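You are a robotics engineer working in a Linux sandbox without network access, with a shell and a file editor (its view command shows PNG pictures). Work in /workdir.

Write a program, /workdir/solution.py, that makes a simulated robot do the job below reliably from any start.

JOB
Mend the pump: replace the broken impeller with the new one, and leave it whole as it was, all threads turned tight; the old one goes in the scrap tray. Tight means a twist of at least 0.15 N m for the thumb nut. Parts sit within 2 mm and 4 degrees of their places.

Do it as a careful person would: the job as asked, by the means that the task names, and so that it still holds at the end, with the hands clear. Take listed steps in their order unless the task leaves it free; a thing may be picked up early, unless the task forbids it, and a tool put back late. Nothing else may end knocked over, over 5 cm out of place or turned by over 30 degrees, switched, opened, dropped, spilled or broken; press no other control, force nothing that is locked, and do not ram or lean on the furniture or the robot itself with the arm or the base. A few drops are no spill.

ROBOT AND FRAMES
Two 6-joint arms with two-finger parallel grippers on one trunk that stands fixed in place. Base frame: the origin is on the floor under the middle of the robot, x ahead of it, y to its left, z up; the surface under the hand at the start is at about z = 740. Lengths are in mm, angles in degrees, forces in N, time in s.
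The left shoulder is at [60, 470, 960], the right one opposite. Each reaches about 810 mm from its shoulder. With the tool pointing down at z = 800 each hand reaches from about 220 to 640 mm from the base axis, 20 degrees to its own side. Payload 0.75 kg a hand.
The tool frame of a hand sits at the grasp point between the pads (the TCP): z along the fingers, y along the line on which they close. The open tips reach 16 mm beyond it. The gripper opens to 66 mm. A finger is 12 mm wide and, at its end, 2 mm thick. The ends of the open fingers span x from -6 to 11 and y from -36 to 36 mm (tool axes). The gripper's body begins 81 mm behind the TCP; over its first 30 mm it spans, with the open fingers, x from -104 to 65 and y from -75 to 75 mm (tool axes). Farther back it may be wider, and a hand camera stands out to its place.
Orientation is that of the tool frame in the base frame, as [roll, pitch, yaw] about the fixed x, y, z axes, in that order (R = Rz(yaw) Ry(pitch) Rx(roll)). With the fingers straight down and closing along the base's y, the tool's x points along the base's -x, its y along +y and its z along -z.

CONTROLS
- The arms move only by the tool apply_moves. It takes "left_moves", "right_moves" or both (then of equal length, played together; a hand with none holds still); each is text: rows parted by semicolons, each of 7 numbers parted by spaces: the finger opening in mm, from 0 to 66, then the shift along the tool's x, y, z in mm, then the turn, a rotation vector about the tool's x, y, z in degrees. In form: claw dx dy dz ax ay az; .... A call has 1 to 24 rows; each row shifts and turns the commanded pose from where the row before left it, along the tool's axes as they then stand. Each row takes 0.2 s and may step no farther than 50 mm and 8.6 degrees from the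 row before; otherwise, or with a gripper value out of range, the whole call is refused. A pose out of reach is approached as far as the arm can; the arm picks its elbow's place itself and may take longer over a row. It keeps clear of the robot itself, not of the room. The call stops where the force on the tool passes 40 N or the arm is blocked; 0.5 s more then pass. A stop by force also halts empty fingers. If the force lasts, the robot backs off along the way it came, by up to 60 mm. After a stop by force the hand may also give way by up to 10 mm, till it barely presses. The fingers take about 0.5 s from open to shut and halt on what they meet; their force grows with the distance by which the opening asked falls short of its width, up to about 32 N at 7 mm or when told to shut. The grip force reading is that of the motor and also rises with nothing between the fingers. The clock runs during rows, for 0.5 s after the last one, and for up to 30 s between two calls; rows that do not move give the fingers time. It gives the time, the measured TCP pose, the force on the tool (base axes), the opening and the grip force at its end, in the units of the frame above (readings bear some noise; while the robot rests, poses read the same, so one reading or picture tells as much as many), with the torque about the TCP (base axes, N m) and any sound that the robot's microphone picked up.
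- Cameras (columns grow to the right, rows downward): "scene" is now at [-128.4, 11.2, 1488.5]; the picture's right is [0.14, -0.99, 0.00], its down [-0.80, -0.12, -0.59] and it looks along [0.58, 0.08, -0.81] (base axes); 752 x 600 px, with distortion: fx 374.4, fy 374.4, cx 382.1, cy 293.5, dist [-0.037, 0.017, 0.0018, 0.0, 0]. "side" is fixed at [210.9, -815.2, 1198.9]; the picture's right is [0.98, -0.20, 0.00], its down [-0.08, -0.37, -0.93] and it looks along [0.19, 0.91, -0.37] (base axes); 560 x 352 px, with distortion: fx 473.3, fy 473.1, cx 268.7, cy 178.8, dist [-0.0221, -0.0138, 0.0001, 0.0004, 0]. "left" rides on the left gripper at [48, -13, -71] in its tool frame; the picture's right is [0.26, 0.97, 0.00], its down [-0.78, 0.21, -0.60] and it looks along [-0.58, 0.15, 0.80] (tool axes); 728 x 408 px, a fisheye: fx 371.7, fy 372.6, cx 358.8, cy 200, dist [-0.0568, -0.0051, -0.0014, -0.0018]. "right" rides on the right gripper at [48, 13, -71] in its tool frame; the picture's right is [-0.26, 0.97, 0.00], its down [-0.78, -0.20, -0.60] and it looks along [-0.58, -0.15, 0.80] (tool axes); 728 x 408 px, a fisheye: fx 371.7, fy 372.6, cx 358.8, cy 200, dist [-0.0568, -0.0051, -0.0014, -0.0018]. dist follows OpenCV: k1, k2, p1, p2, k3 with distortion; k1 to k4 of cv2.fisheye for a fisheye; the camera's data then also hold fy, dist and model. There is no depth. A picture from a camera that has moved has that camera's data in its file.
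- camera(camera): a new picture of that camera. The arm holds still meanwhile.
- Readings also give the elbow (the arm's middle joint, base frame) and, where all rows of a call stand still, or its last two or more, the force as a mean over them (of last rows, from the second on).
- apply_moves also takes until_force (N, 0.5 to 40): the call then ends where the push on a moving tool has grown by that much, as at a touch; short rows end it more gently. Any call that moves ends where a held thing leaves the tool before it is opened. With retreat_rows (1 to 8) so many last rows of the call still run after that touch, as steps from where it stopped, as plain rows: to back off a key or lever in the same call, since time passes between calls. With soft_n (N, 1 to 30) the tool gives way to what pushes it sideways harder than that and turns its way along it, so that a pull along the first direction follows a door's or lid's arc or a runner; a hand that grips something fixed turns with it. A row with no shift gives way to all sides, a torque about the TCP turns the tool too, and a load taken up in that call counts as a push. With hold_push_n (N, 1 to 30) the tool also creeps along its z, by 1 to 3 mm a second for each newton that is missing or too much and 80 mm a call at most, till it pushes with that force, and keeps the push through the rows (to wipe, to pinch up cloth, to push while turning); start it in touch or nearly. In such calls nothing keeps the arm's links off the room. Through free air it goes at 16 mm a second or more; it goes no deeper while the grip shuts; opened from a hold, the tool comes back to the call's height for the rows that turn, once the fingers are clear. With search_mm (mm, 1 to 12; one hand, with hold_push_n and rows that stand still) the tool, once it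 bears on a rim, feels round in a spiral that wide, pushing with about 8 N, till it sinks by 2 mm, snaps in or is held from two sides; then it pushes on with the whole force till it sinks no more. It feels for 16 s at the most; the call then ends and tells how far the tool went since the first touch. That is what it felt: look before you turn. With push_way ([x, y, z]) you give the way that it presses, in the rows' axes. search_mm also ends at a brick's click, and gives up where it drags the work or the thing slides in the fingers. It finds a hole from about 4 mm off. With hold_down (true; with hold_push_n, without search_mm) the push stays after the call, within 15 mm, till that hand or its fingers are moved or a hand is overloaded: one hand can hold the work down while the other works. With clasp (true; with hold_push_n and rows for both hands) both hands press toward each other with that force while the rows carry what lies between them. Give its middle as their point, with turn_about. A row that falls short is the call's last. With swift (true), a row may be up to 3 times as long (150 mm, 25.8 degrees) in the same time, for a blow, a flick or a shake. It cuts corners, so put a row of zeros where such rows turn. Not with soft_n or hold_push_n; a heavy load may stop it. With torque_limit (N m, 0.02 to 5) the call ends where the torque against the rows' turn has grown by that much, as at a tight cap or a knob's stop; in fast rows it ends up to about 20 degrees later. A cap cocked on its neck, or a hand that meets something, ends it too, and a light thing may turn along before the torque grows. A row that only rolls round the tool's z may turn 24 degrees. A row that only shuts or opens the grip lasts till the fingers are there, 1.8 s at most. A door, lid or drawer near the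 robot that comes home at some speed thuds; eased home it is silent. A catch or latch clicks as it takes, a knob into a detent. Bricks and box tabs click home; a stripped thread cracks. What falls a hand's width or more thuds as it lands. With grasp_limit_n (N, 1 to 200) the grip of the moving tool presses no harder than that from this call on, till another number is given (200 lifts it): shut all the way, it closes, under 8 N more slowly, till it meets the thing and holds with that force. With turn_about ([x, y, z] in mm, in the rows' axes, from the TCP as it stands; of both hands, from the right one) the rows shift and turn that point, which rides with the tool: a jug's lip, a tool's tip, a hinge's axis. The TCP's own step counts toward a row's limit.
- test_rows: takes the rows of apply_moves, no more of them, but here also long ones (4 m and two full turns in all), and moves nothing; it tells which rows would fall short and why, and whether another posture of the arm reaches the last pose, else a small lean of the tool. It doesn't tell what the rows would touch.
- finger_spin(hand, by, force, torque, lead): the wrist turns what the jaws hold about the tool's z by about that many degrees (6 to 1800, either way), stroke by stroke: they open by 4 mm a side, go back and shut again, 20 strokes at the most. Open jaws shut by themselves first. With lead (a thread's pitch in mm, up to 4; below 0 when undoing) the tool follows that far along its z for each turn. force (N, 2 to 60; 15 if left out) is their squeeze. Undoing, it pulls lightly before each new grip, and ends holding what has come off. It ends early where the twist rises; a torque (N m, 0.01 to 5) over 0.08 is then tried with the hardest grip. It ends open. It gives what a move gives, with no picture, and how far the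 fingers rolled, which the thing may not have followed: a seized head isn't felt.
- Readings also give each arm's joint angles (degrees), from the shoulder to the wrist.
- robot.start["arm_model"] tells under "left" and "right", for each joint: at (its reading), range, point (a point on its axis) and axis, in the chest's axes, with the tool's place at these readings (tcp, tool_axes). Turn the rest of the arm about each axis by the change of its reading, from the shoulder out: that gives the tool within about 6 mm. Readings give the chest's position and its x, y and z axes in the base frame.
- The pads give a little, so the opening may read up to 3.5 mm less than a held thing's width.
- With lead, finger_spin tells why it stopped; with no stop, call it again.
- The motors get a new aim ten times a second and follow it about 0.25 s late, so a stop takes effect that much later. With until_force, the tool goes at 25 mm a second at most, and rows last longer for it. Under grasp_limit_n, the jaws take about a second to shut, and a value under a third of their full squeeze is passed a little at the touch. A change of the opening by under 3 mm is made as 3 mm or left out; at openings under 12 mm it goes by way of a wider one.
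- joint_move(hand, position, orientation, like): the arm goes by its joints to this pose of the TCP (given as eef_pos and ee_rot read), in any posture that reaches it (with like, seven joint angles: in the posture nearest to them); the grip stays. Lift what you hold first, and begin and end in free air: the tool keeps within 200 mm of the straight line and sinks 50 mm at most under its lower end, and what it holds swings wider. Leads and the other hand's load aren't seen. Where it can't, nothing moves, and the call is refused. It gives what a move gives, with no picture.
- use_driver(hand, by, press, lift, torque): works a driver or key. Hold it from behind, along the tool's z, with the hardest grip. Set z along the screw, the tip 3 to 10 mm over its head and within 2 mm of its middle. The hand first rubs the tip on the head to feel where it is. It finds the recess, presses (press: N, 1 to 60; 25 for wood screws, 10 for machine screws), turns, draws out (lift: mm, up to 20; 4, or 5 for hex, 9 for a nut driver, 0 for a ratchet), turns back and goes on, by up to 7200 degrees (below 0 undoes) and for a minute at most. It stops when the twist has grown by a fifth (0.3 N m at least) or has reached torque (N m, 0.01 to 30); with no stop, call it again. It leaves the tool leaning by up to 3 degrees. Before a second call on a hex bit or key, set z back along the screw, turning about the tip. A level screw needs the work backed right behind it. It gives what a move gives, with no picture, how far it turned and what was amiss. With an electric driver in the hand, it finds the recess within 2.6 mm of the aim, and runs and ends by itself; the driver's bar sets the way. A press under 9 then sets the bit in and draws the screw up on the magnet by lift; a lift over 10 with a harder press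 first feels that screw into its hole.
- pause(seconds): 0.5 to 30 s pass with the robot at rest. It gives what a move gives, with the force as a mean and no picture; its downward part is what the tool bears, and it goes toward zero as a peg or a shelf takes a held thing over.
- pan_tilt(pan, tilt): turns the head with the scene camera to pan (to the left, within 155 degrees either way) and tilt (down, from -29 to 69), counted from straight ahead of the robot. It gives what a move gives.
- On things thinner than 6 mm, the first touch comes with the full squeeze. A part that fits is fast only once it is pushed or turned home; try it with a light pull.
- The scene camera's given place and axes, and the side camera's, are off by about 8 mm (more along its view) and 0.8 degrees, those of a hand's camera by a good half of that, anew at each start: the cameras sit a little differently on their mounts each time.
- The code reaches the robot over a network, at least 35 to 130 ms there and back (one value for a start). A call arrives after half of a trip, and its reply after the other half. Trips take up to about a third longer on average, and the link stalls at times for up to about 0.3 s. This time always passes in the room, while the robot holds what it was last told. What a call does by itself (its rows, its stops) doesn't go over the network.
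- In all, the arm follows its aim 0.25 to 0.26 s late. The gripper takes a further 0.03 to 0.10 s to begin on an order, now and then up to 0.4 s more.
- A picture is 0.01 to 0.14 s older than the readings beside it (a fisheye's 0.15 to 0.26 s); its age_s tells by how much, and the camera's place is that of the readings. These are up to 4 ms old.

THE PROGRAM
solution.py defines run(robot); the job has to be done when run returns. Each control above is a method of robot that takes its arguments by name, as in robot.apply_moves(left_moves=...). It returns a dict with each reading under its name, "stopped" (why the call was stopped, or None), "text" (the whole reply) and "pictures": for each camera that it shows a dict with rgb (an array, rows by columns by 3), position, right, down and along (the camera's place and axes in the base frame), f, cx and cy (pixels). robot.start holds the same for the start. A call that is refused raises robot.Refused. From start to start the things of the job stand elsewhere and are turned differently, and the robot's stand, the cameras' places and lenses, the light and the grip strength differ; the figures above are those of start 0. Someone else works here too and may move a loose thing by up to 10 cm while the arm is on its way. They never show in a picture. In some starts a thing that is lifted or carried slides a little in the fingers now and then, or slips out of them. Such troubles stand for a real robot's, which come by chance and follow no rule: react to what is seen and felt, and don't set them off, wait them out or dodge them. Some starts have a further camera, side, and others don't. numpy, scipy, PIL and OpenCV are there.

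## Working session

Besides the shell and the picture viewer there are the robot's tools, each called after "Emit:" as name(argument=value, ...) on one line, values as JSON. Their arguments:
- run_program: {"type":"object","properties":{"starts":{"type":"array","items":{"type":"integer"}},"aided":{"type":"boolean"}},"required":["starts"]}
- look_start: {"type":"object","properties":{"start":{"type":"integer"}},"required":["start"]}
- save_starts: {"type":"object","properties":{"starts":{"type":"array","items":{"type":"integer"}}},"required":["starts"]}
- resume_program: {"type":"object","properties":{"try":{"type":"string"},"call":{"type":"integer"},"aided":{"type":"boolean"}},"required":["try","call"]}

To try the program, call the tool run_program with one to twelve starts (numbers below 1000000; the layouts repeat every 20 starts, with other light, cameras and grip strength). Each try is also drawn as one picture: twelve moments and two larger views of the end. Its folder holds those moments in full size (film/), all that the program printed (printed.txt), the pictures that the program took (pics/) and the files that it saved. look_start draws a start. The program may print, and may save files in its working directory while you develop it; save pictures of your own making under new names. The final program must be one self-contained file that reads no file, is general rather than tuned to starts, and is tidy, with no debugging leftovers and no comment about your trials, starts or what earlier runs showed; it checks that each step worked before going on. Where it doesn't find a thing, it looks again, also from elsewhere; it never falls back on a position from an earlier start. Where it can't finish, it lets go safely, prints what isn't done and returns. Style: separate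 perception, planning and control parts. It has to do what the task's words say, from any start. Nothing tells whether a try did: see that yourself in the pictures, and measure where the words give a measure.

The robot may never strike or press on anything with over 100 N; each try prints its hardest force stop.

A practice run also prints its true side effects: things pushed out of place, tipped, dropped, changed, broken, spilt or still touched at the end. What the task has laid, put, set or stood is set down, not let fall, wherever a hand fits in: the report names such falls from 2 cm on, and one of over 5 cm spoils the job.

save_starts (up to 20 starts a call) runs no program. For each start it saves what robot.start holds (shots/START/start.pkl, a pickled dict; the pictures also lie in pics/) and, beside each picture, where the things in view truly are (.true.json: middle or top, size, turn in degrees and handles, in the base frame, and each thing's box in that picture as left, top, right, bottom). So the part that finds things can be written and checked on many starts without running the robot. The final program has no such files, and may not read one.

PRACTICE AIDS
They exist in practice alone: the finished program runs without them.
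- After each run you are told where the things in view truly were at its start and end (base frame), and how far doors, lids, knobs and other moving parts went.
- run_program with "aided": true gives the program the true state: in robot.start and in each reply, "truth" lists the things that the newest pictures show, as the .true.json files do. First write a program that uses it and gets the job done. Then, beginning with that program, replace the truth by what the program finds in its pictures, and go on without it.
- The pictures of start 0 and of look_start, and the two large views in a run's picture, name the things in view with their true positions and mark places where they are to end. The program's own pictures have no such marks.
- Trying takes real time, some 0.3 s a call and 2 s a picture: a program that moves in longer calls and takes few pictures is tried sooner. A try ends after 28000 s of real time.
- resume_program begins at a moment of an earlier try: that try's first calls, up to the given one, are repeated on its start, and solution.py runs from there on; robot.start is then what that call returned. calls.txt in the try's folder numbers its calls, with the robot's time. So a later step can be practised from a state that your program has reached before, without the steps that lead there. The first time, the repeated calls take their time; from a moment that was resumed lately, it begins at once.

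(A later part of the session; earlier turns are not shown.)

Emit:
run_program(starts=[80,81,82,84,87,88,89,92,93,94,98,99], aided=true)

```text
start 80: the program ran to its end; ended at 1831 s after 1248 calls; force stops 0; side effects: none; picture: runs/043_start80/film.png
truly, at the start (base frame, mm): pump motor middle [335.0, 4.0, 784.0], turned -74.0 degrees; pump cover middle [347.0, 5.0, 835.0], turned -74.0 degrees; new impeller middle [309.0, 265.0, 757.0], turned 24.0 degrees; thumb nut middle [385.0, 18.0, 831.0], turned -74.0 degrees; thumb nut middle [301.0, 43.0, 831.0], turned -74.0 degrees; thumb nut middle [327.0, -47.0, 831.0], turned -74.0 degrees; broken impeller middle [334.0, 5.0, 822.0], turned -74.0 degrees; scrap tray top [509.0, -222.0, 744.0], turned 78.0 degrees; brown parts board middle [379.0, 227.0, 749.0], turned -91.0 degrees; black plug middle [310.0, -418.0, 770.0], turned -90.0 degrees; scrap tray middle [509.0, -222.0, 755.0], turned -102.0 degrees; green plug middle [348.0, -418.0, 770.0], turned -90.0 degrees; folded work shorts middle [412.0, 537.0, 764.0], turned -89.0 degrees; brown plug middle [386.0, -418.0, 770.0], turned -90.0 degrees
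truly, at the end (base frame, mm): pump motor middle [335.0, 9.0, 784.0], turned -73.0 degrees; pump cover middle [347.0, 11.0, 835.0], turned -73.0 degrees; new impeller middle [335.0, 9.0, 822.0], turned 31.0 degrees; thumb nut middle [385.0, 24.0, 831.0], turned -29.0 degrees; thumb nut middle [300.0, 48.0, 831.0], turned -165.0 degrees; thumb nut middle [328.0, -43.0, 831.0], turned 17.0 degrees; broken impeller middle [511.0, -217.0, 755.0], turned -126.0 degrees; scrap tray top [509.0, -222.0, 744.0], turned 78.0 degrees; black plug middle [310.0, -418.0, 770.0], turned -90.0 degrees; green plug middle [348.0, -418.0, 770.0], turned -90.0 degrees; brown plug middle [386.0, -418.0, 770.0], turned -90.0 degrees; blue plug middle [424.0, -418.0, 770.0], turned -90.0 degrees; folded work shorts middle [412.0, 537.0, 764.0], turned -89.0 degrees; folded work shorts middle [403.0, 532.0, 748.0], turned -91.0 degrees; brown parts board middle [379.0, 227.0, 749.0], turned -91.0 degrees; scrap tray middle [509.0, -222.0, 755.0], turned -102.0 degrees
Done: find the things.
Done: take off thumb nut 1.
Done: take off thumb nut 2.
Done: take off thumb nut 3.
Done: take off the cover.
Done: put the broken impeller in the scrap tray.
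Mishap: the new impeller is gone.
Done: press the new impeller on.
Mishap: the cover has slid in the fingers.
Done: put the cover on.
Done: screw thumb nut 1 tight.
Done: screw thumb nut 2 tight.
Done: screw thumb nut 3 tight.

start 81: the program ran to its end; ended at 1415 s after 1036 calls; force stops 0; side effects: none; picture: runs/043_start81/film.png
truly, at the start (base frame, mm): pump motor middle [314.0, 7.0, 784.0], turned -73.0 degrees; pump cover middle [326.0, 8.0, 835.0], turned -73.0 degrees; new impeller middle [368.0, 306.0, 757.0], turned -99.0 degrees; thumb nut middle [364.0, 22.0, 831.0], turned -73.0 degrees; thumb nut middle [279.0, 45.0, 831.0], turned -73.0 degrees; thumb nut middle [307.0, -45.0, 831.0], turned -73.0 degrees; broken impeller middle [313.0, 7.0, 822.0], turned -73.0 degrees; scrap tray top [339.0, -194.0, 744.0], turned 95.0 degrees; scrap tray middle [339.0, -194.0, 755.0], turned -85.0 degrees; brown parts board middle [400.0, 240.0, 749.0], turned -90.0 degrees; pump leaflet middle [698.0, -79.0, 873.0], turned -90.0 degrees; green plug middle [348.0, -418.0, 770.0], turned -90.0 degrees; black plug middle [310.0, -418.0, 770.0], turned -90.0 degrees; brown plug middle [386.0, -418.0, 770.0], turned -90.0 degrees; blue plug middle [424.0, -418.0, 770.0], turned -90.0 degrees; blue work shorts middle [714.0, 286.0, 774.0], its own corners (two of the hem, then the upper outer ends) [[668.0, 296.0, 741.0], [677.0, 167.0, 741.0], [781.0, 168.0, 745.0], [807.0, 316.0, 742.0]], the middle of its top edge [734.0, 210.0, 741.0], 18% lying open
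truly, at the end (base frame, mm): pump motor middle [314.0, 10.0, 784.0], turned -72.0 degrees; pump cover middle [326.0, 12.0, 835.0], turned -72.0 degrees; new impeller middle [314.0, 10.0, 822.0], turned -150.0 degrees; thumb nut middle [363.0, 27.0, 831.0], turned -95.0 degrees; thumb nut middle [279.0, 48.0, 831.0], turned 15.0 degrees; thumb nut middle [308.0, -41.0, 831.0], turned 55.0 degrees; broken impeller middle [337.0, -192.0, 755.0], turned -88.0 degrees; scrap tray top [339.0, -194.0, 744.0], turned 95.0 degrees; green plug middle [348.0, -418.0, 770.0], turned -90.0 degrees; black plug middle [310.0, -418.0, 770.0], turned -90.0 degrees; brown plug middle [386.0, -418.0, 770.0], turned -90.0 degrees; blue plug middle [424.0, -418.0, 770.0], turned -90.0 degrees; folded work shorts middle [412.0, 537.0, 764.0], turned -89.0 degrees; folded work shorts middle [403.0, 532.0, 748.0], turned -91.0 degrees; scrap tray middle [339.0, -194.0, 755.0], turned -85.0 degrees; brown parts board middle [400.0, 240.0, 749.0], turned -90.0 degrees
Done: find the things.
Done: take off thumb nut 1.
Done: take off thumb nut 2.
Done: take off thumb nut 3.
Done: take off the cover.
Done: put the broken impeller in the scrap tray.
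Done: press the new impeller on.
Done: put the cover on.
Done: screw thumb nut 1 tight.
Done: screw thumb nut 2 tight.
Done: screw thumb nut 3 tight.

start 82: the program ran to its end; ended at 2630 s after 2091 calls; force stops 0; side effects: none; picture: runs/043_start82/film.png
truly, at the start (base frame, mm): pump motor middle [468.0, -80.0, 784.0], turned -75.0 degrees; pump cover middle [480.0, -79.0, 835.0], turned -75.0 degrees; new impeller middle [500.0, 193.0, 757.0], turned 165.0 degrees; thumb nut middle [518.0, -66.0, 831.0], turned -75.0 degrees; thumb nut middle [434.0, -40.0, 831.0], turned -75.0 degrees; thumb nut middle [459.0, -131.0, 831.0], turned -75.0 degrees; scrap tray top [648.0, -232.0, 744.0], turned 108.0 degrees; scrap tray middle [648.0, -232.0, 755.0], turned -72.0 degrees; black plug middle [460.0, -518.0, 770.0], turned -90.0 degrees; green plug middle [498.0, -518.0, 770.0], turned -90.0 degrees; brown parts board middle [560.0, 138.0, 749.0], turned -89.0 degrees; brown plug middle [536.0, -518.0, 770.0], turned -90.0 degrees; blue plug middle [574.0, -518.0, 770.0], turned -90.0 degrees
truly, at the end (base frame, mm): pump motor middle [466.0, -81.0, 784.0], turned -75.0 degrees; pump cover middle [478.0, -80.0, 835.0], turned -75.0 degrees; new impeller middle [466.0, -81.0, 822.0], turned 126.0 degrees; thumb nut middle [516.0, -68.0, 831.0], turned 19.0 degrees; thumb nut middle [432.0, -42.0, 831.0], turned 82.0 degrees; thumb nut middle [457.0, -133.0, 831.0], turned 31.0 degrees; broken impeller middle [641.0, -261.0, 755.0], turned -101.0 degrees; scrap tray top [648.0, -232.0, 744.0], turned 108.0 degrees; black plug middle [460.0, -518.0, 770.0], turned -90.0 degrees; green plug middle [498.0, -518.0, 770.0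], turned -90.0 degrees; brown plug middle [536.0, -518.0, 770.0], turned -90.0 degrees; folded work shorts middle [562.0, 437.0, 764.0], turned -89.0 degrees; folded work shorts middle [552.0, 432.0, 748.0], turned -91.0 degrees; blue plug middle [574.0, -518.0, 770.0], turned -90.0 degrees; brown parts board middle [560.0, 138.0, 749.0], turned -89.0 degrees
Done: find the things.
Done: take off thumb nut 1.
Done: take off thumb nut 2.
Done: take off thumb nut 3.
Done: take off the cover.
Done: put the broken impeller in the scrap tray.
Done: press the new impeller on.
Done: put the cover on.
Done: screw thumb nut 1 tight.
Done: screw thumb nut 2 tight.
Done: screw thumb nut 3 tight.

start 84: the program ran to its end; ended at 2181 s after 1686 calls; force stops 0; side effects: none; picture: runs/043_start84/film.png
truly, at the start (base frame, mm): pump motor middle [424.0, -43.0, 784.0], turned -77.0 degrees; pump cover middle [436.0, -43.0, 835.0], turned -77.0 degrees; new impeller middle [517.0, 239.0, 757.0], turned -123.0 degrees; thumb nut middle [474.0, -31.0, 831.0], turned -77.0 degrees; thumb nut middle [391.0, -3.0, 831.0], turned -77.0 degrees; thumb nut middle [413.0, -94.0, 831.0], turned -77.0 degrees; scrap tray top [608.0, -259.0, 744.0], turned 60.0 degrees; black plug middle [410.0, -468.0, 770.0], turned -90.0 degrees; green plug middle [448.0, -468.0, 770.0], turned -90.0 degrees; scrap tray middle [608.0, -259.0, 755.0], turned -120.0 degrees; brown parts board middle [552.0, 176.0, 749.0], turned -90.0 degrees
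truly, at the end (base frame, mm): pump motor middle [423.0, -44.0, 784.0], turned -78.0 degrees; pump cover middle [436.0, -43.0, 835.0], turned -78.0 degrees; new impeller middle [423.0, -44.0, 822.0], turned -145.0 degrees; thumb nut middle [474.0, -33.0, 831.0], turned 38.0 degrees; thumb nut middle [392.0, -2.0, 831.0], turned 73.0 degrees; thumb nut middle [411.0, -94.0, 831.0], turned 105.0 degrees; broken impeller middle [579.0, -274.0, 755.0], turned -100.0 degrees; scrap tray top [608.0, -259.0, 744.0], turned 60.0 degrees; black plug middle [410.0, -468.0, 770.0], turned -90.0 degrees; green plug middle [448.0, -468.0, 770.0], turned -90.0 degrees; brown plug middle [486.0, -468.0, 770.0], turned -90.0 degrees; blue plug middle [524.0, -468.0, 770.0], turned -90.0 degrees; folded work shorts middle [512.0, 487.0, 764.0], turned -89.0 degrees; folded work shorts middle [502.0, 482.0, 748.0], turned -91.0 degrees; scrap tray middle [608.0, -259.0, 755.0], turned -120.0 degrees; brown parts board middle [552.0, 176.0, 749.0], turned -90.0 degrees
Done: find the things.
Done: take off thumb nut 1.
Done: take off thumb nut 2.
Done: take off thumb nut 3.
Done: take off the cover.
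Done: put the broken impeller in the scrap tray.
Done: press the new impeller on.
Done: put the cover on.
Mishap: the thumb nut is gone.
Done: screw thumb nut 1 tight.
Done: screw thumb nut 2 tight.
Done: screw thumb nut 3 tight.

start 87: the program ran to its end; ended at 2302 s after 1767 calls; force stops 0; side effects: none; picture: runs/043_start87/film.png
truly, at the start (base frame, mm): pump motor middle [425.0, -45.0, 784.0], turned -80.0 degrees; pump cover middle [437.0, -45.0, 835.0], turned -80.0 degrees; new impeller middle [485.0, 201.0, 757.0], turned -54.0 degrees; thumb nut middle [476.0, -36.0, 831.0], turned -80.0 degrees; thumb nut middle [395.0, -3.0, 831.0], turned -80.0 degrees; thumb nut middle [411.0, -95.0, 831.0], turned -80.0 degrees; scrap tray top [383.0, -234.0, 744.0], turned 106.0 degrees; scrap tray middle [383.0, -234.0, 755.0], turned -74.0 degrees; brown parts board middle [450.0, 190.0, 749.0], turned -90.0 degrees; black plug middle [360.0, -468.0, 770.0], turned -90.0 degrees; green plug middle [398.0, -468.0, 770.0], turned -90.0 degrees; brown plug middle [436.0, -468.0, 770.0], turned -90.0 degrees; blue plug middle [474.0, -468.0, 770.0], turned -90.0 degrees; pump leaflet middle [754.0, -135.0, 873.0], turned -86.0 degrees
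truly, at the end (base frame, mm): pump motor middle [426.0, -47.0, 784.0], turned -82.0 degrees; pump cover middle [438.0, -47.0, 835.0], turned -82.0 degrees; new impeller middle [426.0, -47.0, 822.0], turned -41.0 degrees; thumb nut middle [477.0, -40.0, 831.0], turned -43.0 degrees; thumb nut middle [398.0, -3.0, 831.0], turned 22.0 degrees; thumb nut middle [411.0, -97.0, 831.0], turned 124.0 degrees; broken impeller middle [383.0, -229.0, 755.0], turned -95.0 degrees; scrap tray top [383.0, -234.0, 744.0], turned 106.0 degrees; black plug middle [360.0, -468.0, 770.0], turned -90.0 degrees; green plug middle [398.0, -468.0, 770.0], turned -90.0 degrees; brown plug middle [436.0, -468.0, 770.0], turned -90.0 degrees; blue plug middle [474.0, -468.0, 770.0], turned -90.0 degrees; folded work shorts middle [462.0, 487.0, 764.0], turned -89.0 degrees; folded work shorts middle [453.0, 482.0, 748.0], turned -91.0 degrees; scrap tray middle [383.0, -234.0, 755.0], turned -74.0 degrees; brown parts board middle [450.0, 190.0, 749.0], turned -90.0 degrees
Done: find the things.
Done: take off thumb nut 1.
Done: take off thumb nut 2.
Done: take off thumb nut 3.
Done: take off the cover.
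Done: put the broken impeller in the scrap tray.
Done: press the new impeller on.
Done: put the cover on.
Done: screw thumb nut 1 tight.
Done: screw thumb nut 2 tight.
Done: screw thumb nut 3 tight.

start 88: the program ran to its end; ended at 1438 s after 1021 calls; force stops 0; side effects: none; picture: runs/043_start88/film.png
truly, at the start (base frame, mm): pump motor middle [331.0, -42.0, 784.0], turned -100.0 degrees; pump cover middle [342.0, -47.0, 835.0], turned -100.0 degrees; new impeller middle [361.0, 206.0, 757.0], turned -154.0 degrees; thumb nut middle [382.0, -51.0, 831.0], turned -100.0 degrees; thumb nut middle [317.0, 8.0, 831.0], turned -100.0 degrees; thumb nut middle [301.0, -85.0, 831.0], turned -100.0 degrees; broken impeller middle [330.0, -41.0, 822.0], turned -100.0 degrees; scrap tray top [386.0, -234.0, 744.0], turned 93.0 degrees; scrap tray middle [386.0, -234.0, 755.0], turned -87.0 degrees; brown parts board middle [400.0, 190.0, 749.0], turned -90.0 degrees; pump leaflet middle [693.0, -158.0, 873.0], turned -88.0 degrees; brown plug middle [386.0, -468.0, 770.0], turned -90.0 degrees; green plug middle [348.0, -468.0, 770.0], turned -90.0 degrees; blue plug middle [424.0, -468.0, 770.0], turned -90.0 degrees; black plug middle [310.0, -468.0, 770.0], turned -90.0 degrees
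truly, at the end (base frame, mm): pump motor middle [329.0, -44.0, 784.0], turned -99.0 degrees; pump cover middle [341.0, -47.0, 835.0], turned -99.0 degrees; new impeller middle [329.0, -44.0, 822.0], turned -151.0 degrees; thumb nut middle [380.0, -51.0, 831.0], turned -159.0 degrees; thumb nut middle [314.0, 6.0, 831.0], turned 44.0 degrees; thumb nut middle [300.0, -87.0, 831.0], turned 73.0 degrees; broken impeller middle [387.0, -233.0, 755.0], turned -114.0 degrees; scrap tray top [386.0, -234.0, 744.0], turned 93.0 degrees; green plug middle [348.0, -468.0, 770.0], turned -90.0 degrees; black plug middle [310.0, -468.0, 770.0], turned -90.0 degrees; brown plug middle [386.0, -468.0, 770.0], turned -90.0 degrees; blue plug middle [424.0, -468.0, 770.0], turned -90.0 degrees; folded work shorts middle [412.0, 487.0, 764.0], turned -89.0 degrees; folded work shorts middle [403.0, 482.0, 748.0], turned -91.0 degrees; scrap tray middle [386.0, -234.0, 755.0], turned -87.0 degrees; brown parts board middle [400.0, 190.0, 749.0], turned -90.0 degrees
Done: find the things.
Done: take off thumb nut 1.
Done: take off thumb nut 2.
Done: take off thumb nut 3.
Done: take off the cover.
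Done: put the broken impeller in the scrap tray.
Done: press the new impeller on.
Done: put the cover on.
Done: screw thumb nut 1 tight.
Done: screw thumb nut 2 tight.
Done: screw thumb nut 3 tight.

start 89: the program ran to its end; ended at 1465 s after 1110 calls; force stops 0; side effects: none; picture: runs/043_start89/film.png
truly, at the start (base frame, mm): pump motor middle [387.0, -74.0, 784.0], turned -99.0 degrees; pump cover middle [399.0, -78.0, 835.0], turned -99.0 degrees; new impeller middle [453.0, 178.0, 757.0], turned -101.0 degrees; thumb nut middle [439.0, -82.0, 831.0], turned -99.0 degrees; thumb nut middle [373.0, -24.0, 831.0], turned -99.0 degrees; thumb nut middle [358.0, -117.0, 831.0], turned -99.0 degrees; broken impeller middle [386.0, -73.0, 822.0], turned -99.0 degrees; scrap tray top [503.0, -265.0, 744.0], turned 76.0 degrees; brown parts board middle [450.0, 140.0, 749.0], turned -90.0 degrees; scrap tray middle [503.0, -265.0, 755.0], turned -104.0 degrees
truly, at the end (base frame, mm): pump motor middle [385.0, -76.0, 784.0], turned -100.0 degrees; pump cover middle [397.0, -81.0, 835.0], turned -100.0 degrees; new impeller middle [385.0, -76.0, 822.0], turned -150.0 degrees; thumb nut middle [436.0, -85.0, 831.0], turned -5.0 degrees; thumb nut middle [371.0, -26.0, 831.0], turned -154.0 degrees; thumb nut middle [355.0, -119.0, 831.0], turned -163.0 degrees; broken impeller middle [505.0, -264.0, 755.0], turned -125.0 degrees; scrap tray top [503.0, -265.0, 744.0], turned 76.0 degrees; black plug middle [360.0, -518.0, 770.0], turned -90.0 degrees; green plug middle [398.0, -518.0, 770.0], turned -90.0 degrees; brown plug middle [436.0, -518.0, 770.0], turned -90.0 degrees; folded work shorts middle [462.0, 437.0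, 764.0], turned -89.0 degrees; blue plug middle [474.0, -518.0, 770.0], turned -90.0 degrees; folded work shorts middle [452.0, 432.0, 748.0], turned -91.0 degrees; scrap tray middle [503.0, -265.0, 755.0], turned -104.0 degrees; brown parts board middle [450.0, 140.0, 749.0], turned -90.0 degrees
Done: find the things.
Done: take off thumb nut 1.
Done: take off thumb nut 2.
Done: take off thumb nut 3.
Done: take off the cover.
Done: put the broken impeller in the scrap tray.
Done: press the new impeller on.
Done: put the cover on.
Done: screw thumb nut 1 tight.
Done: screw thumb nut 2 tight.
Done: screw thumb nut 3 tight.

start 92: the program ran to its end; ended at 1492 s after 1097 calls; force stops 0; side effects: none; picture: runs/043_start92/film.png
truly, at the start (base frame, mm): pump motor middle [414.0, -94.0, 784.0], turned -99.0 degrees; pump cover middle [426.0, -98.0, 835.0], turned -99.0 degrees; new impeller middle [406.0, 178.0, 757.0], turned -178.0 degrees; thumb nut middle [466.0, -102.0, 831.0], turned -99.0 degrees; thumb nut middle [399.0, -44.0, 831.0], turned -99.0 degrees; thumb nut middle [385.0, -137.0, 831.0], turned -99.0 degrees; scrap tray top [358.0, -281.0, 744.0], turned 98.0 degrees; scrap tray middle [358.0, -281.0, 755.0], turned -82.0 degrees; brown parts board middle [398.0, 128.0, 749.0], turned -90.0 degrees; green plug middle [348.0, -518.0, 770.0], turned -90.0 degrees; brown plug middle [386.0, -518.0, 770.0], turned -90.0 degrees; black plug middle [310.0, -518.0, 770.0], turned -90.0 degrees; blue plug middle [424.0, -518.0, 770.0], turned -90.0 degrees; pump leaflet middle [706.0, -206.0, 873.0], turned -91.0 degrees
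truly, at the end (base frame, mm): pump motor middle [411.0, -94.0, 784.0], turned -97.0 degrees; pump cover middle [423.0, -98.0, 835.0], turned -97.0 degrees; new impeller middle [411.0, -94.0, 822.0], turned 138.0 degrees; thumb nut middle [463.0, -101.0, 831.0], turned -4.0 degrees; thumb nut middle [396.0, -45.0, 831.0], turned -44.0 degrees; thumb nut middle [383.0, -138.0, 831.0], turned 5.0 degrees; broken impeller middle [360.0, -277.0, 755.0], turned -117.0 degrees; scrap tray top [358.0, -281.0, 744.0], turned 98.0 degrees; green plug middle [348.0, -518.0, 770.0], turned -90.0 degrees; black plug middle [310.0, -518.0, 770.0], turned -90.0 degrees; brown plug middle [386.0, -518.0, 770.0], turned -90.0 degrees; folded work shorts middle [412.0, 437.0, 764.0], turned -89.0 degrees; blue plug middle [424.0, -518.0, 770.0], turned -90.0 degrees; folded work shorts middle [402.0, 432.0, 748.0], turned -91.0 degrees; scrap tray middle [358.0, -281.0, 755.0], turned -82.0 degrees; brown parts board middle [398.0, 128.0, 749.0], turned -90.0 degrees
Done: find the things.
Done: take off thumb nut 1.
Done: take off thumb nut 2.
Done: take off thumb nut 3.
Done: take off the cover.
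Done: put the broken impeller in the scrap tray.
Done: press the new impeller on.
Done: put the cover on.
Done: screw thumb nut 1 tight.
Done: screw thumb nut 2 tight.
Done: screw thumb nut 3 tight.

start 93: the program ran to its end; ended at 2119 s after 1512 calls; force stops 0; side effects: none; picture: runs/043_start93/film.png
truly, at the start (base frame, mm): pump motor middle [422.0, 56.0, 784.0], turned -122.0 degrees; pump cover middle [431.0, 48.0, 835.0], turned -122.0 degrees; new impeller middle [513.0, 313.0, 757.0], turned -173.0 degrees; thumb nut middle [466.0, 29.0, 831.0], turned -122.0 degrees; thumb nut middle [428.0, 108.0, 831.0], turned -122.0 degrees; thumb nut middle [378.0, 28.0, 831.0], turned -122.0 degrees; scrap tray top [404.0, -144.0, 744.0], turned 99.0 degrees; scrap tray middle [404.0, -144.0, 755.0], turned -81.0 degrees; brown parts board middle [445.0, 278.0, 749.0], turned -89.0 degrees; black plug middle [360.0, -368.0, 770.0], turned -90.0 degrees; green plug middle [398.0, -368.0, 770.0], turned -90.0 degrees; brown plug middle [436.0, -368.0, 770.0], turned -90.0 degrees; blue plug middle [474.0, -368.0, 770.0], turned -90.0 degrees; pump leaflet middle [742.0, -47.0, 873.0], turned -89.0 degrees; blue work shorts middle [764.0, 336.0, 774.0], its own corners (two of the hem, then the upper outer ends) [[718.0, 346.0, 741.0], [727.0, 217.0, 741.0], [831.0, 218.0, 745.0], [857.0, 366.0, 742.0]], the middle of its top edge [784.0, 260.0, 741.0], 18% lying open; folded work shorts middle [462.0, 587.0, 764.0], turned -89.0 degrees
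truly, at the end (base frame, mm): pump motor middle [420.0, 62.0, 784.0], turned -121.0 degrees; pump cover middle [429.0, 53.0, 835.0], turned -121.0 degrees; new impeller middle [420.0, 62.0, 822.0], turned 132.0 degrees; thumb nut middle [465.0, 35.0, 831.0], turned -33.0 degrees; thumb nut middle [426.0, 113.0, 831.0], turned -12.0 degrees; thumb nut middle [377.0, 33.0, 831.0], turned -22.0 degrees; broken impeller middle [399.0, -142.0, 755.0], turned -151.0 degrees; scrap tray top [404.0, -144.0, 744.0], turned 99.0 degrees; black plug middle [360.0, -368.0, 770.0], turned -90.0 degrees; green plug middle [398.0, -368.0, 770.0], turned -90.0 degrees; brown plug middle [436.0, -368.0, 770.0], turned -90.0 degrees; blue plug middle [474.0, -368.0, 770.0], turned -90.0 degrees; brown parts board middle [446.0, 278.0, 749.0], turned -89.0 degrees; folded work shorts middle [462.0, 587.0, 764.0], turned -89.0 degrees; folded work shorts middle [453.0, 582.0, 748.0], turned -91.0 degrees; scrap tray middle [404.0, -144.0, 755.0], turned -81.0 degrees
Done: find the things.
Done: take off thumb nut 1.
Done: take off thumb nut 2.
Done: take off thumb nut 3.
Done: take off the cover.
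Done: put the broken impeller in the scrap tray.
Done: press the new impeller on.
Done: put the cover on.
Done: screw thumb nut 1 tight.
Done: screw thumb nut 2 tight.
Done: screw thumb nut 3 tight.

start 94: the program ran to its end; ended at 2198 s after 1664 calls; force stops 0; side effects: none; picture: runs/043_start94/film.png
truly, at the start (base frame, mm): pump motor middle [431.0, 67.0, 784.0], turned -106.0 degrees; pump cover middle [442.0, 61.0, 835.0], turned -106.0 degrees; new impeller middle [446.0, 300.0, 757.0], turned -141.0 degrees; thumb nut middle [481.0, 52.0, 831.0], turned -106.0 degrees; thumb nut middle [424.0, 118.0, 831.0], turned -106.0 degrees; thumb nut middle [397.0, 28.0, 831.0], turned -106.0 degrees; scrap tray top [475.0, -143.0, 744.0], turned 102.0 degrees; scrap tray middle [475.0, -143.0, 755.0], turned -78.0 degrees; brown parts board middle [405.0, 283.0, 749.0], turned -88.0 degrees; green plug middle [348.0, -368.0, 770.0], turned -90.0 degrees; black plug middle [310.0, -368.0, 770.0], turned -90.0 degrees; brown plug middle [386.0, -368.0, 770.0], turned -90.0 degrees; blue plug middle [424.0, -368.0, 770.0], turned -90.0 degrees; folded work shorts middle [412.0, 587.0, 764.0], turned -89.0 degrees; blue work shorts middle [714.0, 336.0, 774.0], its own corners (two of the hem, then the upper outer ends) [[668.0, 346.0, 741.0], [677.0, 217.0, 741.0], [781.0, 218.0, 745.0], [807.0, 366.0, 742.0]], the middle of its top edge [734.0, 260.0, 741.0], 18% lying open; pump leaflet middle [709.0, -46.0, 873.0], turned -90.0 degrees
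truly, at the end (base frame, mm): pump motor middle [429.0, 72.0, 784.0], turned -108.0 degrees; pump cover middle [440.0, 66.0, 835.0], turned -108.0 degrees; new impeller middle [429.0, 72.0, 822.0], turned 134.0 degrees; thumb nut middle [478.0, 56.0, 831.0], turned -58.0 degrees; thumb nut middle [422.0, 124.0, 831.0], turned -14.0 degrees; thumb nut middle [393.0, 34.0, 831.0], turned -39.0 degrees; broken impeller middle [474.0, -140.0, 755.0], turned -111.0 degrees; scrap tray top [475.0, -143.0, 744.0], turned 102.0 degrees; black plug middle [310.0, -368.0, 770.0], turned -90.0 degrees; green plug middle [348.0, -368.0, 770.0], turned -90.0 degrees; brown plug middle [386.0, -368.0, 770.0], turned -90.0 degrees; blue plug middle [424.0, -368.0, 770.0], turned -90.0 degrees; brown parts board middle [405.0, 283.0, 749.0], turned -88.0 degrees; folded work shorts middle [412.0, 587.0, 764.0], turned -89.0 degrees; folded work shorts middle [403.0, 582.0, 748.0], turned -91.0 degrees; scrap tray middle [475.0, -143.0, 755.0], turned -78.0 degrees
Done: find the things.
Done: take off thumb nut 1.
Done: take off thumb nut 2.
Done: take off thumb nut 3.
Done: take off the cover.
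Done: put the broken impeller in the scrap tray.
Done: press the new impeller on.
Done: put the cover on.
Done: screw thumb nut 1 tight.
Done: screw thumb nut 2 tight.
Done: screw thumb nut 3 tight.

start 98: the program ran to its end; ended at 1620 s after 1249 calls; force stops 0; side effects: none; picture: runs/043_start98/film.png
truly, at the start (base frame, mm): pump motor middle [386.0, 67.0, 784.0], turned -104.0 degrees; pump cover middle [397.0, 62.0, 835.0], turned -104.0 degrees; new impeller middle [457.0, 346.0, 757.0], turned -71.0 degrees; thumb nut middle [436.0, 54.0, 831.0], turned -104.0 degrees; thumb nut middle [376.0, 118.0, 831.0], turned -104.0 degrees; thumb nut middle [353.0, 27.0, 831.0], turned -104.0 degrees; broken impeller middle [385.0, 68.0, 822.0], turned -104.0 degrees; scrap tray top [328.0, -151.0, 744.0], turned 85.0 degrees; scrap tray middle [328.0, -151.0, 755.0], turned -95.0 degrees; green plug middle [348.0, -368.0, 770.0], turned -90.0 degrees; brown parts board middle [399.0, 286.0, 749.0], turned -90.0 degrees; brown plug middle [386.0, -368.0, 770.0], turned -90.0 degrees; black plug middle [310.0, -368.0, 770.0], turned -90.0 degrees; blue plug middle [424.0, -368.0, 770.0], turned -90.0 degrees; pump leaflet middle [706.0, -34.0, 873.0], turned -87.0 degrees; folded work shorts middle [412.0, 587.0, 764.0], turned -89.0 degrees
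truly, at the end (base frame, mm): pump motor middle [386.0, 69.0, 784.0], turned -103.0 degrees; pump cover middle [397.0, 65.0, 835.0], turned -103.0 degrees; new impeller middle [386.0, 69.0, 822.0], turned -141.0 degrees; thumb nut middle [437.0, 57.0, 831.0], turned 6.0 degrees; thumb nut middle [376.0, 120.0, 831.0], turned 138.0 degrees; thumb nut middle [354.0, 29.0, 831.0], turned 35.0 degrees; broken impeller middle [328.0, -149.0, 755.0], turned -99.0 degrees; scrap tray top [328.0, -151.0, 744.0], turned 85.0 degrees; green plug middle [348.0, -368.0, 770.0], turned -90.0 degrees; black plug middle [310.0, -368.0, 770.0], turned -90.0 degrees; brown plug middle [386.0, -368.0, 770.0], turned -90.0 degrees; blue plug middle [424.0, -368.0, 770.0], turned -90.0 degrees; brown parts board middle [399.0, 286.0, 749.0], turned -90.0 degrees; folded work shorts middle [412.0, 587.0, 764.0], turned -89.0 degrees; folded work shorts middle [403.0, 582.0, 748.0], turned -91.0 degrees; scrap tray middle [328.0, -151.0, 755.0], turned -95.0 degrees
Done: find the things.
Done: take off thumb nut 1.
Done: take off thumb nut 2.
Done: take off thumb nut 3.
Done: take off the cover.
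Done: put the broken impeller in the scrap tray.
Done: press the new impeller on.
Done: put the cover on.
Done: screw thumb nut 1 tight.
Done: screw thumb nut 2 tight.
Done: screw thumb nut 3 tight.

start 99: the program ran to its end; ended at 1426 s after 1015 calls; force stops 0; side effects: none; picture: runs/043_start99/film.png
truly, at the start (base frame, mm): pump motor middle [330.0, 19.0, 784.0], turned -69.0 degrees; pump cover middle [342.0, 21.0, 835.0], turned -69.0 degrees; new impeller middle [350.0, 251.0, 757.0], turned 156.0 degrees; thumb nut middle [379.0, 38.0, 831.0], turned -69.0 degrees; thumb nut middle [293.0, 55.0, 831.0], turned -69.0 degrees; thumb nut middle [327.0, -33.0, 831.0], turned -69.0 degrees; broken impeller middle [329.0, 20.0, 822.0], turned -69.0 degrees; scrap tray top [392.0, -194.0, 744.0], turned 126.0 degrees; scrap tray middle [392.0, -194.0, 755.0], turned -54.0 degrees; pump leaflet middle [698.0, -88.0, 873.0], turned -90.0 degrees; brown parts board middle [400.0, 240.0, 749.0], turned -90.0 degrees; green plug middle [348.0, -418.0, 770.0], turned -90.0 degrees; black plug middle [310.0, -418.0, 770.0], turned -90.0 degrees; brown plug middle [386.0, -418.0, 770.0], turned -90.0 degrees; blue plug middle [424.0, -418.0, 770.0], turned -90.0 degrees
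truly, at the end (base frame, mm): pump motor middle [330.0, 22.0, 784.0], turned -68.0 degrees; pump cover middle [341.0, 25.0, 835.0], turned -68.0 degrees; new impeller middle [330.0, 22.0, 822.0], turned 120.0 degrees; thumb nut middle [378.0, 42.0, 831.0], turned 22.0 degrees; thumb nut middle [292.0, 58.0, 831.0], turned -72.0 degrees; thumb nut middle [327.0, -30.0, 831.0], turned 162.0 degrees; broken impeller middle [395.0, -189.0, 755.0], turned -95.0 degrees; scrap tray top [392.0, -194.0, 744.0], turned 126.0 degrees; black plug middle [310.0, -418.0, 770.0], turned -90.0 degrees; green plug middle [348.0, -418.0, 770.0], turned -90.0 degrees; brown plug middle [386.0, -418.0, 770.0], turned -90.0 degrees; blue plug middle [424.0, -418.0, 770.0], turned -90.0 degrees; folded work shorts middle [412.0, 537.0, 764.0], turned -89.0 degrees; folded work shorts middle [403.0, 532.0, 748.0], turned -91.0 degrees; brown parts board middle [400.0, 240.0, 749.0], turned -90.0 degrees; scrap tray middle [392.0, -194.0, 755.0], turned -54.0 degrees
Done: find the things.
Done: take off thumb nut 1.
Done: take off thumb nut 2.
Done: take off thumb nut 3.
Done: take off the cover.
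Done: put the broken impeller in the scrap tray.
Done: press the new impeller on.
Done: put the cover on.
Done: screw thumb nut 1 tight.
Done: screw thumb nut 2 tight.
Done: screw thumb nut 3 tight.
```

```bash
cd /workdir; for d in runs/043_start*; do echo "$d  docks $(grep -c ' dock ' $d/dev.txt) lowers $(grep -c 'height_of' $d/dev.txt) refused $(grep -c REFUSED $d/dev.txt) forget $(grep -c forget_pump $d/dev.txt) twist: $(grep 'try_twist>' $d/dev.txt | awk '{printf "%s ", $4}')"; done; grep -h '!!' runs/043_start*/dev.txt | cut -c11-100 | sed 's/^ *//' | sort | uniq -c | sort -rn | head -20
```

```text
runs/043_start80  docks 6 lowers 11 refused 0 forget 0 twist: 0.42 0.36 0.35 0.36 0.31 0.33 0.24 0.24 0.17 0.30 0.28 0.20 
runs/043_start81  docks 5 lowers 11 refused 0 forget 0 twist: 0.03 0.38 0.43 0.45 0.31 0.21 0.29 0.31 0.38 0.38 
runs/043_start82  docks 5 lowers 14 refused 0 forget 0 twist: 0.43 0.37 0.37 0.30 0.29 0.37 0.34 0.38 0.36 
runs/043_start84  docks 5 lowers 11 refused 0 forget 0 twist: 0.35 0.51 0.42 0.21 0.19 0.20 0.34 0.23 0.27 0.20 0.17 0.28 0.29 0.26 
runs/043_start87  docks 5 lowers 11 refused 0 forget 0 twist: 0.31 0.37 0.51 0.37 0.26 0.42 0.40 0.33 0.33 
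runs/043_start88  docks 5 lowers 11 refused 0 forget 0 twist: 0.36 0.52 0.44 0.39 0.32 0.39 0.26 0.31 0.27 
runs/043_start89  docks 5 lowers 11 refused 0 forget 0 twist: 0.40 0.25 0.34 0.33 0.40 0.39 0.26 0.37 0.30 
runs/043_start92  docks 5 lowers 11 refused 0 forget 0 twist: 0.44 0.46 0.36 0.29 0.25 0.35 0.37 0.39 0.34 
runs/043_start93  docks 5 lowers 11 refused 0 forget 0 twist: 0.51 0.56 0.48 0.52 0.46 0.54 0.50 0.48 0.47 
runs/043_start94  docks 5 lowers 11 refused 0 forget 0 twist: 0.50 0.48 0.44 0.38 0.38 0.42 0.46 0.41 0.41 
runs/043_start98  docks 5 lowers 11 refused 0 forget 0 twist: 0.50 0.43 0.37 0.25 0.27 0.30 0.51 0.48 0.52 
runs/043_start99  docks 5 lowers 11 refused 0 forget 0 twist: 0.39 0.34 0.35 0.28 0.28 0.33 0.38 0.46 0.32 
     12 !! None heard: pop
      3 !! stopped in row 17 (left hand): the force on the tool changed by as muc heard: snap
      2 !! stopped in row 19 (right hand): the force on the tool changed by as mu heard: snap
      2 !! stopped in row 19 (left hand): the force on the tool changed by as muc heard: snap
      2 !! stopped in row 17 (right hand): the force on the tool changed by as mu heard: snap
      1 !! stopped in row 18 (right hand): the force on the tool changed by as mu heard: snap
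      1 !! stopped in row 18 (left hand): the force on the tool changed by as muc heard: snap
      1 !! stopped in row 16 (right hand): the force on the tool changed by as mu heard: snap
```

View /workdir/runs/043_start82/film.png

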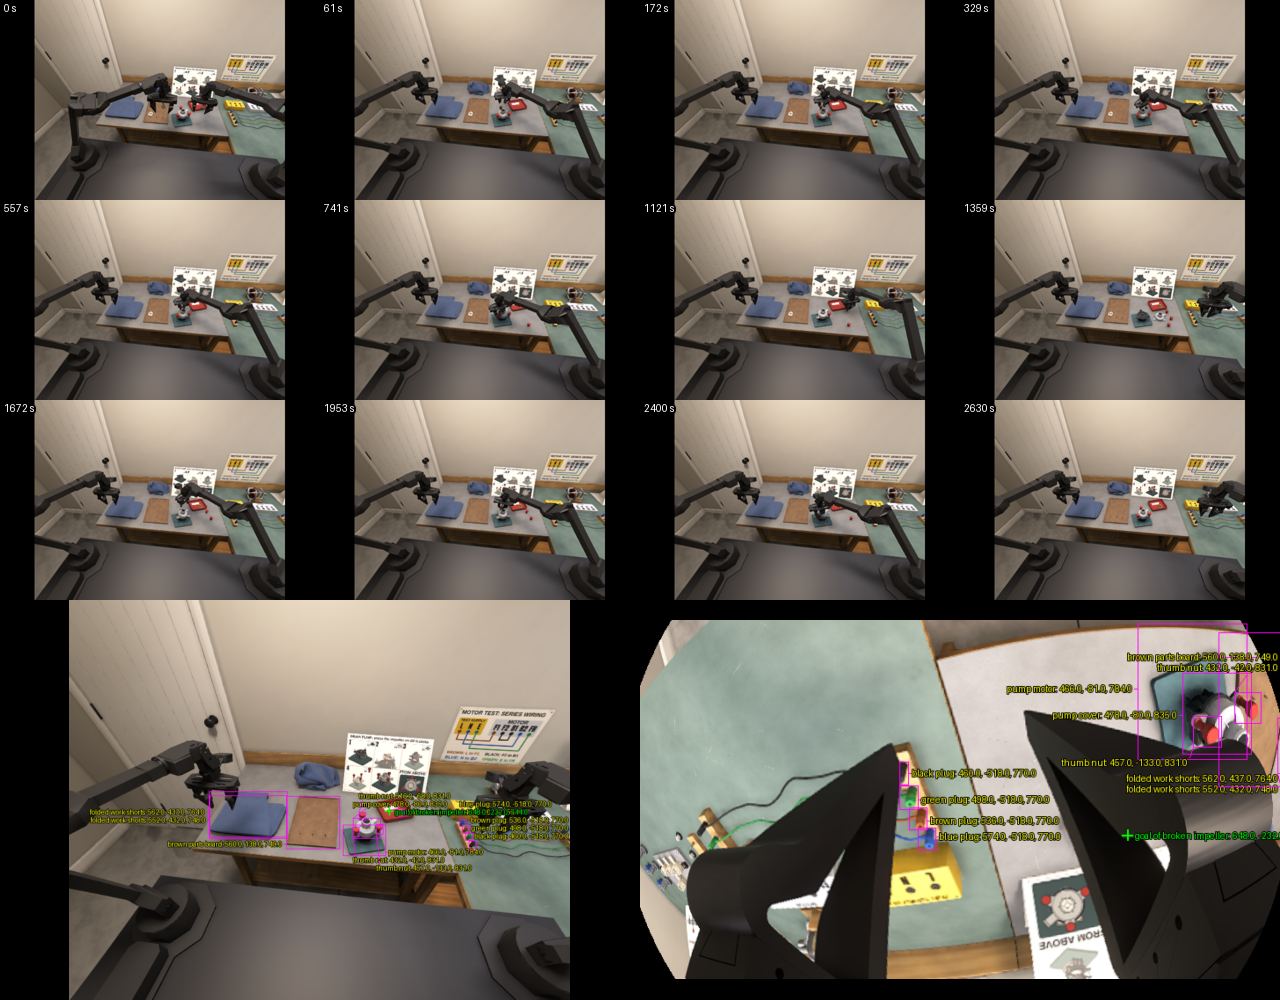

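```bash
cd /workdir && grep -n -B14 -A32 '\*\*\*\*\*' runs/043_start84/dev.txt | cut -c1-190 | grep -v 'settle>' | head -70
```

```text
491-1013 1239    see_pump> 1.00/42 d [ 0.   0.   0.1  0.1 -0.1  0. ] (427.7 -43.3 740.1 y-77.2 t0.1) true [424, -44, 784] y-77 t0
492-1013 1239    height_of> 68.64 p [428.6 -42.5 854.9] F [0.2 0.5 7.7] tw -0.05 gap 33.7
493-1013 1239   let_go p [428.6 -42.5 854.9] F [0.2 0.5 7.7] tw -0.05 gap 33.7
494-1015 1242    grip> p [429.3 -42.4 854.9] F [1.8 2.3 0.3] tw -0.02 gap 53.5
495-1019 1246   see_pump> 0.83/525 d [-0.6  0.7  0.4  0.2 -0.   0.1] (428.2 -42.5 740.4 y-77.1 t0.3) true [424, -44, 784] y-77 t0
496-1021 1247   see_pump> 0.81/524 d [-0.4  0.5  0.3  0.2  0.   0.1] (428.0 -42.6 740.3 y-77.0 t0.2) true [424, -44, 784] y-77 t0
497-1021 1247   sight_mounted> cover [-0.1  0.  -0.   0.1  0.1  0. ] true [437, -43, 835] y-77 t0
498-1021 1247  mount ===== thumb nut
499-1025 1262   see_standing> 0.94/64 d [-0.9  2.4 -0.   0.3  0.1  0. ] (558.2 -141.4 740.7 y-90.4 t0.3) true [556, -141, 758] y87 t0
500-1025 1262   sight_loose> True thumb nut at (555.8 -142.2 740.7 y-90.4 t0.0) -> (558.2 -141.4 740.7 y-90.4 t0.0) true [556, -141, 758] y87 t0
501-1025 1262   take thumb nut right h33 l11 c11.0 r0.0
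503-1033 1278    see_standing> 0.12/66 d [ 5.5 -6.3  0.   0.1 -0.  -0. ] (551.8 -146.8 740.7 y-90.4 t0.1) true [551, -54, 758] y88 t0
504-1033 1278    sight_loose> False thumb nut at (558.2 -141.4 740.7 y-90.4 t0.0) -> (558.2 -141.4 740.7 y-90.4 t0.0) true [551, -54, 758] y88 t0
505:1033 1278  recover ***** the thumb nut is gone
506-1036 1286   grip> p [ 327.8  404.1 1016.8] F [-0.5  0.2 -3.5] tw -0.03 gap 66.0
507-1039 1290   grip> p [ 556.  -143.6  793.4] F [-8.1 -5.7  0.3] tw -0.02 gap 45.5
508-1040 1292  mount ===== thumb nut
509-1043 1306   see_standing> 0.28/58 d [  4.4 -27.1   0.2   0.    0.1  -0. ] (531.0 -145.6 740.9 y-90.4 t0.1) true [551, -54, 758] y88 t0
510-1043 1306   sight_loose> False thumb nut at (558.2 -141.4 740.7 y-90.4 t0.0) -> (558.2 -141.4 740.7 y-90.4 t0.0) true [551, -54, 758] y88 t0
511-1043 1306   search thumb nut
512-1051 1323    see_standing> 0.93/73 d [-13.7   6.1  -0.4  -0.   -0.1   0. ] (554.1 -53.5 739.6 y0.0 t0.1) true [551, -54, 758] y88 t0
513-1051 1323    sight_loose> True thumb nut at (567.9 -59.6 740.0 y0.0 t0.0) -> (554.1 -53.5 739.6 y0.0 t0.0) true [551, -54, 758] y88 t0
514-1051 1323   take thumb nut right h60 l21 c23.1 r1.7
516-1059 1340    see_standing> 0.77/79 d [ 0.4 -0.4  0.4 -0.  -0.  -0. ] (554.5 -53.9 740.0 y0.0 t0.0) true [551, -54, 758] y88 t0
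517-1059 1340    sight_loose> True thumb nut at (554.1 -53.5 739.6 y0.0 t0.0) -> (554.5 -53.9 740.0 y0.0 t0.0) true [551, -54, 758] y88 t0
519-1067 1349    grip> p [555.2 -51.4 771.4] F [7.6 4.6 2.6] tw -0.08 gap 22.4
520-1071 1353    see_held> 0.71/55 d [-0.5  0.4  0.5  0.6  0.   0.1] (552.1 -51.7 782.1 y0.1 t0.8) true [549, -51, 800] y89 t1
521-1071 1353   take> True p [553.5 -49.6 812.9] F [ 0.4  0.1 -4.3] tw -0.04 gap 22.4
522-1071 1353   dock thumb nut lean 21
523-1076 1359    see_held> 0.74/58 d [-0.1 -0.2 -0.  -0.8  0.5  0. ] (474.9 -27.8 866.5 y-13.5 t1.0) true [473, -27, 885] y75 t0
524-1076 1359    see_pump> 0.87/86 d [ 0.8  0.2 -0.1  0.1 -0.1  0. ] (427.9 -43.7 739.9 y-77.1 t0.2) true [424, -44, 784] y-77 t0
525-1076 1359    sight_both> [-4.7 -2.3 33.5 -1.   0.6 63.6]
527-1084 1366    see_held> 0.76/58 d [-0.   0.  -0.  -0.2  0.1 -0. ] (478.0 -31.0 832.8 y-13.5 t0.3) true [476, -31, 851] y75 t1
528-1084 1366    see_pump> 0.74/137 d [ 0.  -0.4  0.6  0.2  0.2 -0.3] (427.1 -43.2 740.6 y-77.4 t0.3) true [424, -44, 784] y-77 t0
529-1084 1366    sight_both> [-1.2  0.6 -0.9 -0.5 -0.3 63.9]
531-1089 1371    see_held> 0.76/58 d [ 0.1  0.1 -0.   0.2 -0.1 -0. ] (476.9 -31.9 832.7 y-13.9 t0.5) true [474, -32, 851] y75 t1
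532-1089 1371    see_pump> 0.80/145 d [-0.2 -0.   0.4  0.2  0.2 -0.1] (427.2 -43.2 740.4 y-77.4 t0.3) true [424, -44, 784] y-77 t0
533-1089 1371    sight_both> [-0.5 -0.8 -0.9  0.2 -0.  63.5]
535-1100 1382    see_held> 0.74/58 d [-0.   0.  -0.   0.1  0.1  0.1] (477.3 -32.0 833.1 y-13.6 t0.4) true [475, -32, 852] y75 t1
536-1100 1382    see_pump> 0.80/141 d [-0.1  0.2 -0.1  0.1  0.1 -0.1] (427.3 -43.4 739.9 y-77.4 t0.2) true [424, -44, 784] y-77 t0
537-1100 1382    sight_both> [-0.3 -0.5  0.1  0.2  0.  63.8]
```

```bash
cd /workdir && grep -n -B8 -A14 '\*\*\*\*\*' runs/043_start80/dev.txt | cut -c1-170 | grep -v 'settle>' | head -60
```

```text
255- 573  828  mount ===== new impeller
256- 573  828   search new impeller
257- 580  837    see_standing> 0.82/291 d [-2.  -4.6  0.3 -0.  -0.1 -5.1] (308.6 265.6 746.3 y-66.6 t0.1) true [309, 265, 757] y24 t0
258- 580  837    sight_loose> True new impeller at (313.6 266.0 746.0 y-61.5 t0.0) -> (308.6 265.6 746.3 y-66.6 t0.0) true [309, 265, 757] y24 t0
259- 580  837   take new impeller left h-67 l0 c2.0 r1.5
261- 586  845    see_standing> 0.08/283 d [ 2.7 -2.  -0.2  0.  -0.1 37.6] (307.9 262.3 746.1 y-28.9 t0.1) true [330, 210, 757] y18 t0
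262- 586  845    sight_loose> False new impeller at (308.6 265.6 746.3 y-66.6 t0.0) -> (308.6 265.6 746.3 y-66.6 t0.0) true [330, 210, 757] y18 t0
263: 586  845  recover ***** the new impeller is gone
264- 589  854   grip> p [310.1 264.5 780.3] F [ 1.3 -2.4 -2.6] tw -0.03 gap 65.9
265- 593  860   grip> p [ 323.9 -397.  1014.8] F [4.9 1.  1.4] tw -0.05 gap 39.7
266- 593  860  mount ===== new impeller
267- 596  863   see_standing> 0.21/273 d [36.4  0.2  1.3 -0.1  0.2 41.7] (323.3 232.3 747.6 y-24.9 t0.2) true [330, 210, 757] y18 t0
268- 596  863   sight_loose> True new impeller at (308.6 265.6 746.3 y-66.6 t0.0) -> (326.7 212.5 750.4 y17.5 t0.0) true [330, 210, 757] y18 t0
269- 596  863   take new impeller left h288 l0 c0.6 r0.0
271- 604  878    see_standing> 0.85/286 d [ 2.8 -1.8 -3.2  0.  -0.1 -0. ] (329.9 211.7 747.2 y17.5 t0.1) true [330, 210, 757] y18 t0
272- 604  878    sight_loose> True new impeller at (326.7 212.5 750.4 y17.5 t0.0) -> (329.9 211.7 747.2 y17.5 t0.0) true [330, 210, 757] y18 t0
274- 612  887    grip> p [330.1 210.5 756.5] F [0.7 0.4 0.1] tw -0.01 gap 44.8
275- 616  892    see_held> 0.71/256 d [-0.3 -0.7  0.9 -0.1  0.4  0.1] (329.4 210.8 793.6 y17.3 t0.3) true [330, 209, 804] y18 t0
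276- 616  892   take> True p [329.7 210.4 802. ] F [-0.2  0.  -5. ] tw -0.02 gap 44.8
277- 616  892   dock new impeller lean -0
--
327- 700 1004    see_held> 0.60/249 d [-0.6  0.2 -4.5  0.4  0.9 -0.1] (337.6 6.1 826.9 y-73.4 t0.8) true [348, 6, 854] y-73 t1
328- 700 1004    see_pump> 0.89/38 d [-1.   0.1 -0.5  0.1  0.1  0.1] (338.1 6.9 739.5 y-73.2 t0.2) true [336, 6, 784] y-73 t0
329- 700 1004    sight_both> [ 0.4 -0.4 -5.6  0.3  0.5 -0.2]
331- 708 1014    see_held> 0.75/276 d [-0.4  0.5 -6.3  0.8  0.6  0.2] (338.3 6.6 825.5 y-73.0 t1.1) true [348, 7, 852] y-72 t1
332- 708 1014    see_pump> 0.89/37 d [-0.3  0.1 -0.3  0.1  0.   0. ] (338.4 6.4 739.7 y-73.1 t0.1) true [336, 6, 784] y-73 t0
333- 708 1014    sight_both> [-0.3  0.1 -7.2  0.8  0.5  0.2]
334: 708 1014  recover ***** the cover has slid in the fingers
335- 711 1018   grip> p [ 324.3  401.  1015.5] F [ 4.7 -1.1  1.4] tw 0.05 gap 65.9
336- 713 1021   set_down cover (300.0 -246.0 740.0 y0.0 t0.0)
337- 717 1026    see_held> 0.80/276 d [-0.2  0.5 -0.2  0.4  0.3 -0.1] (300.3 -244.0 771.9 y-91.9 t1.0) true [311, -246, 800] y-91 t1
338- 719 1030    let_go p [ 299.8 -243.3  795.8] F [-0.8 -0.5  9.8] tw 0.15 gap 33.2
339- 721 1032     grip> p [ 299.4 -242.7  796.7] F [ 1.5  0.3 -0.1] tw -0.03 gap 54.0
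340- 724 1035    see_standing> 0.83/366 d [ 0.  -0.8 -0.4  0.2  0.1 -0. ] (299.7 -242.7 739.6 y-92.1 t0.2) true [311, -245, 768] y-92 t0
341- 724 1035    sight_loose> True cover at (300.6 -242.7 740.0 y-92.1 t0.0) -> (299.7 -242.7 739.6 y-92.1 t0.0) true [311, -245, 768] y-92 t0
342- 724 1035  mount ===== cover
343- 728 1039   see_standing> 0.84/427 d [-0.6  0.6 -1.1  0.5  0.2  0. ] (300.3 -242.2 738.5 y-92.1 t0.6) true [311, -245, 768] y-92 t0
344- 728 1039   sight_loose> True cover at (299.7 -242.7 739.6 y-92.1 t0.0) -> (300.3 -242.2 738.5 y-92.1 t0.0) true [311, -245, 768] y-92 t0
345- 728 1039   take cover right h43 l0 c0.1 r0.0
347- 735 1048    see_standing> 0.85/353 d [ 0.5 -0.3  1.   0.2  0.1 -0. ] (300.0 -242.7 739.6 y-92.1 t0.2) true [311, -245, 768] y-92 t0
348- 735 1048    sight_loose> True cover at (300.3 -242.2 738.5 y-92.1 t0.0) -> (300.0 -242.7 739.6 y-92.1 t0.0) true [311, -245, 768] y-92 t0
```

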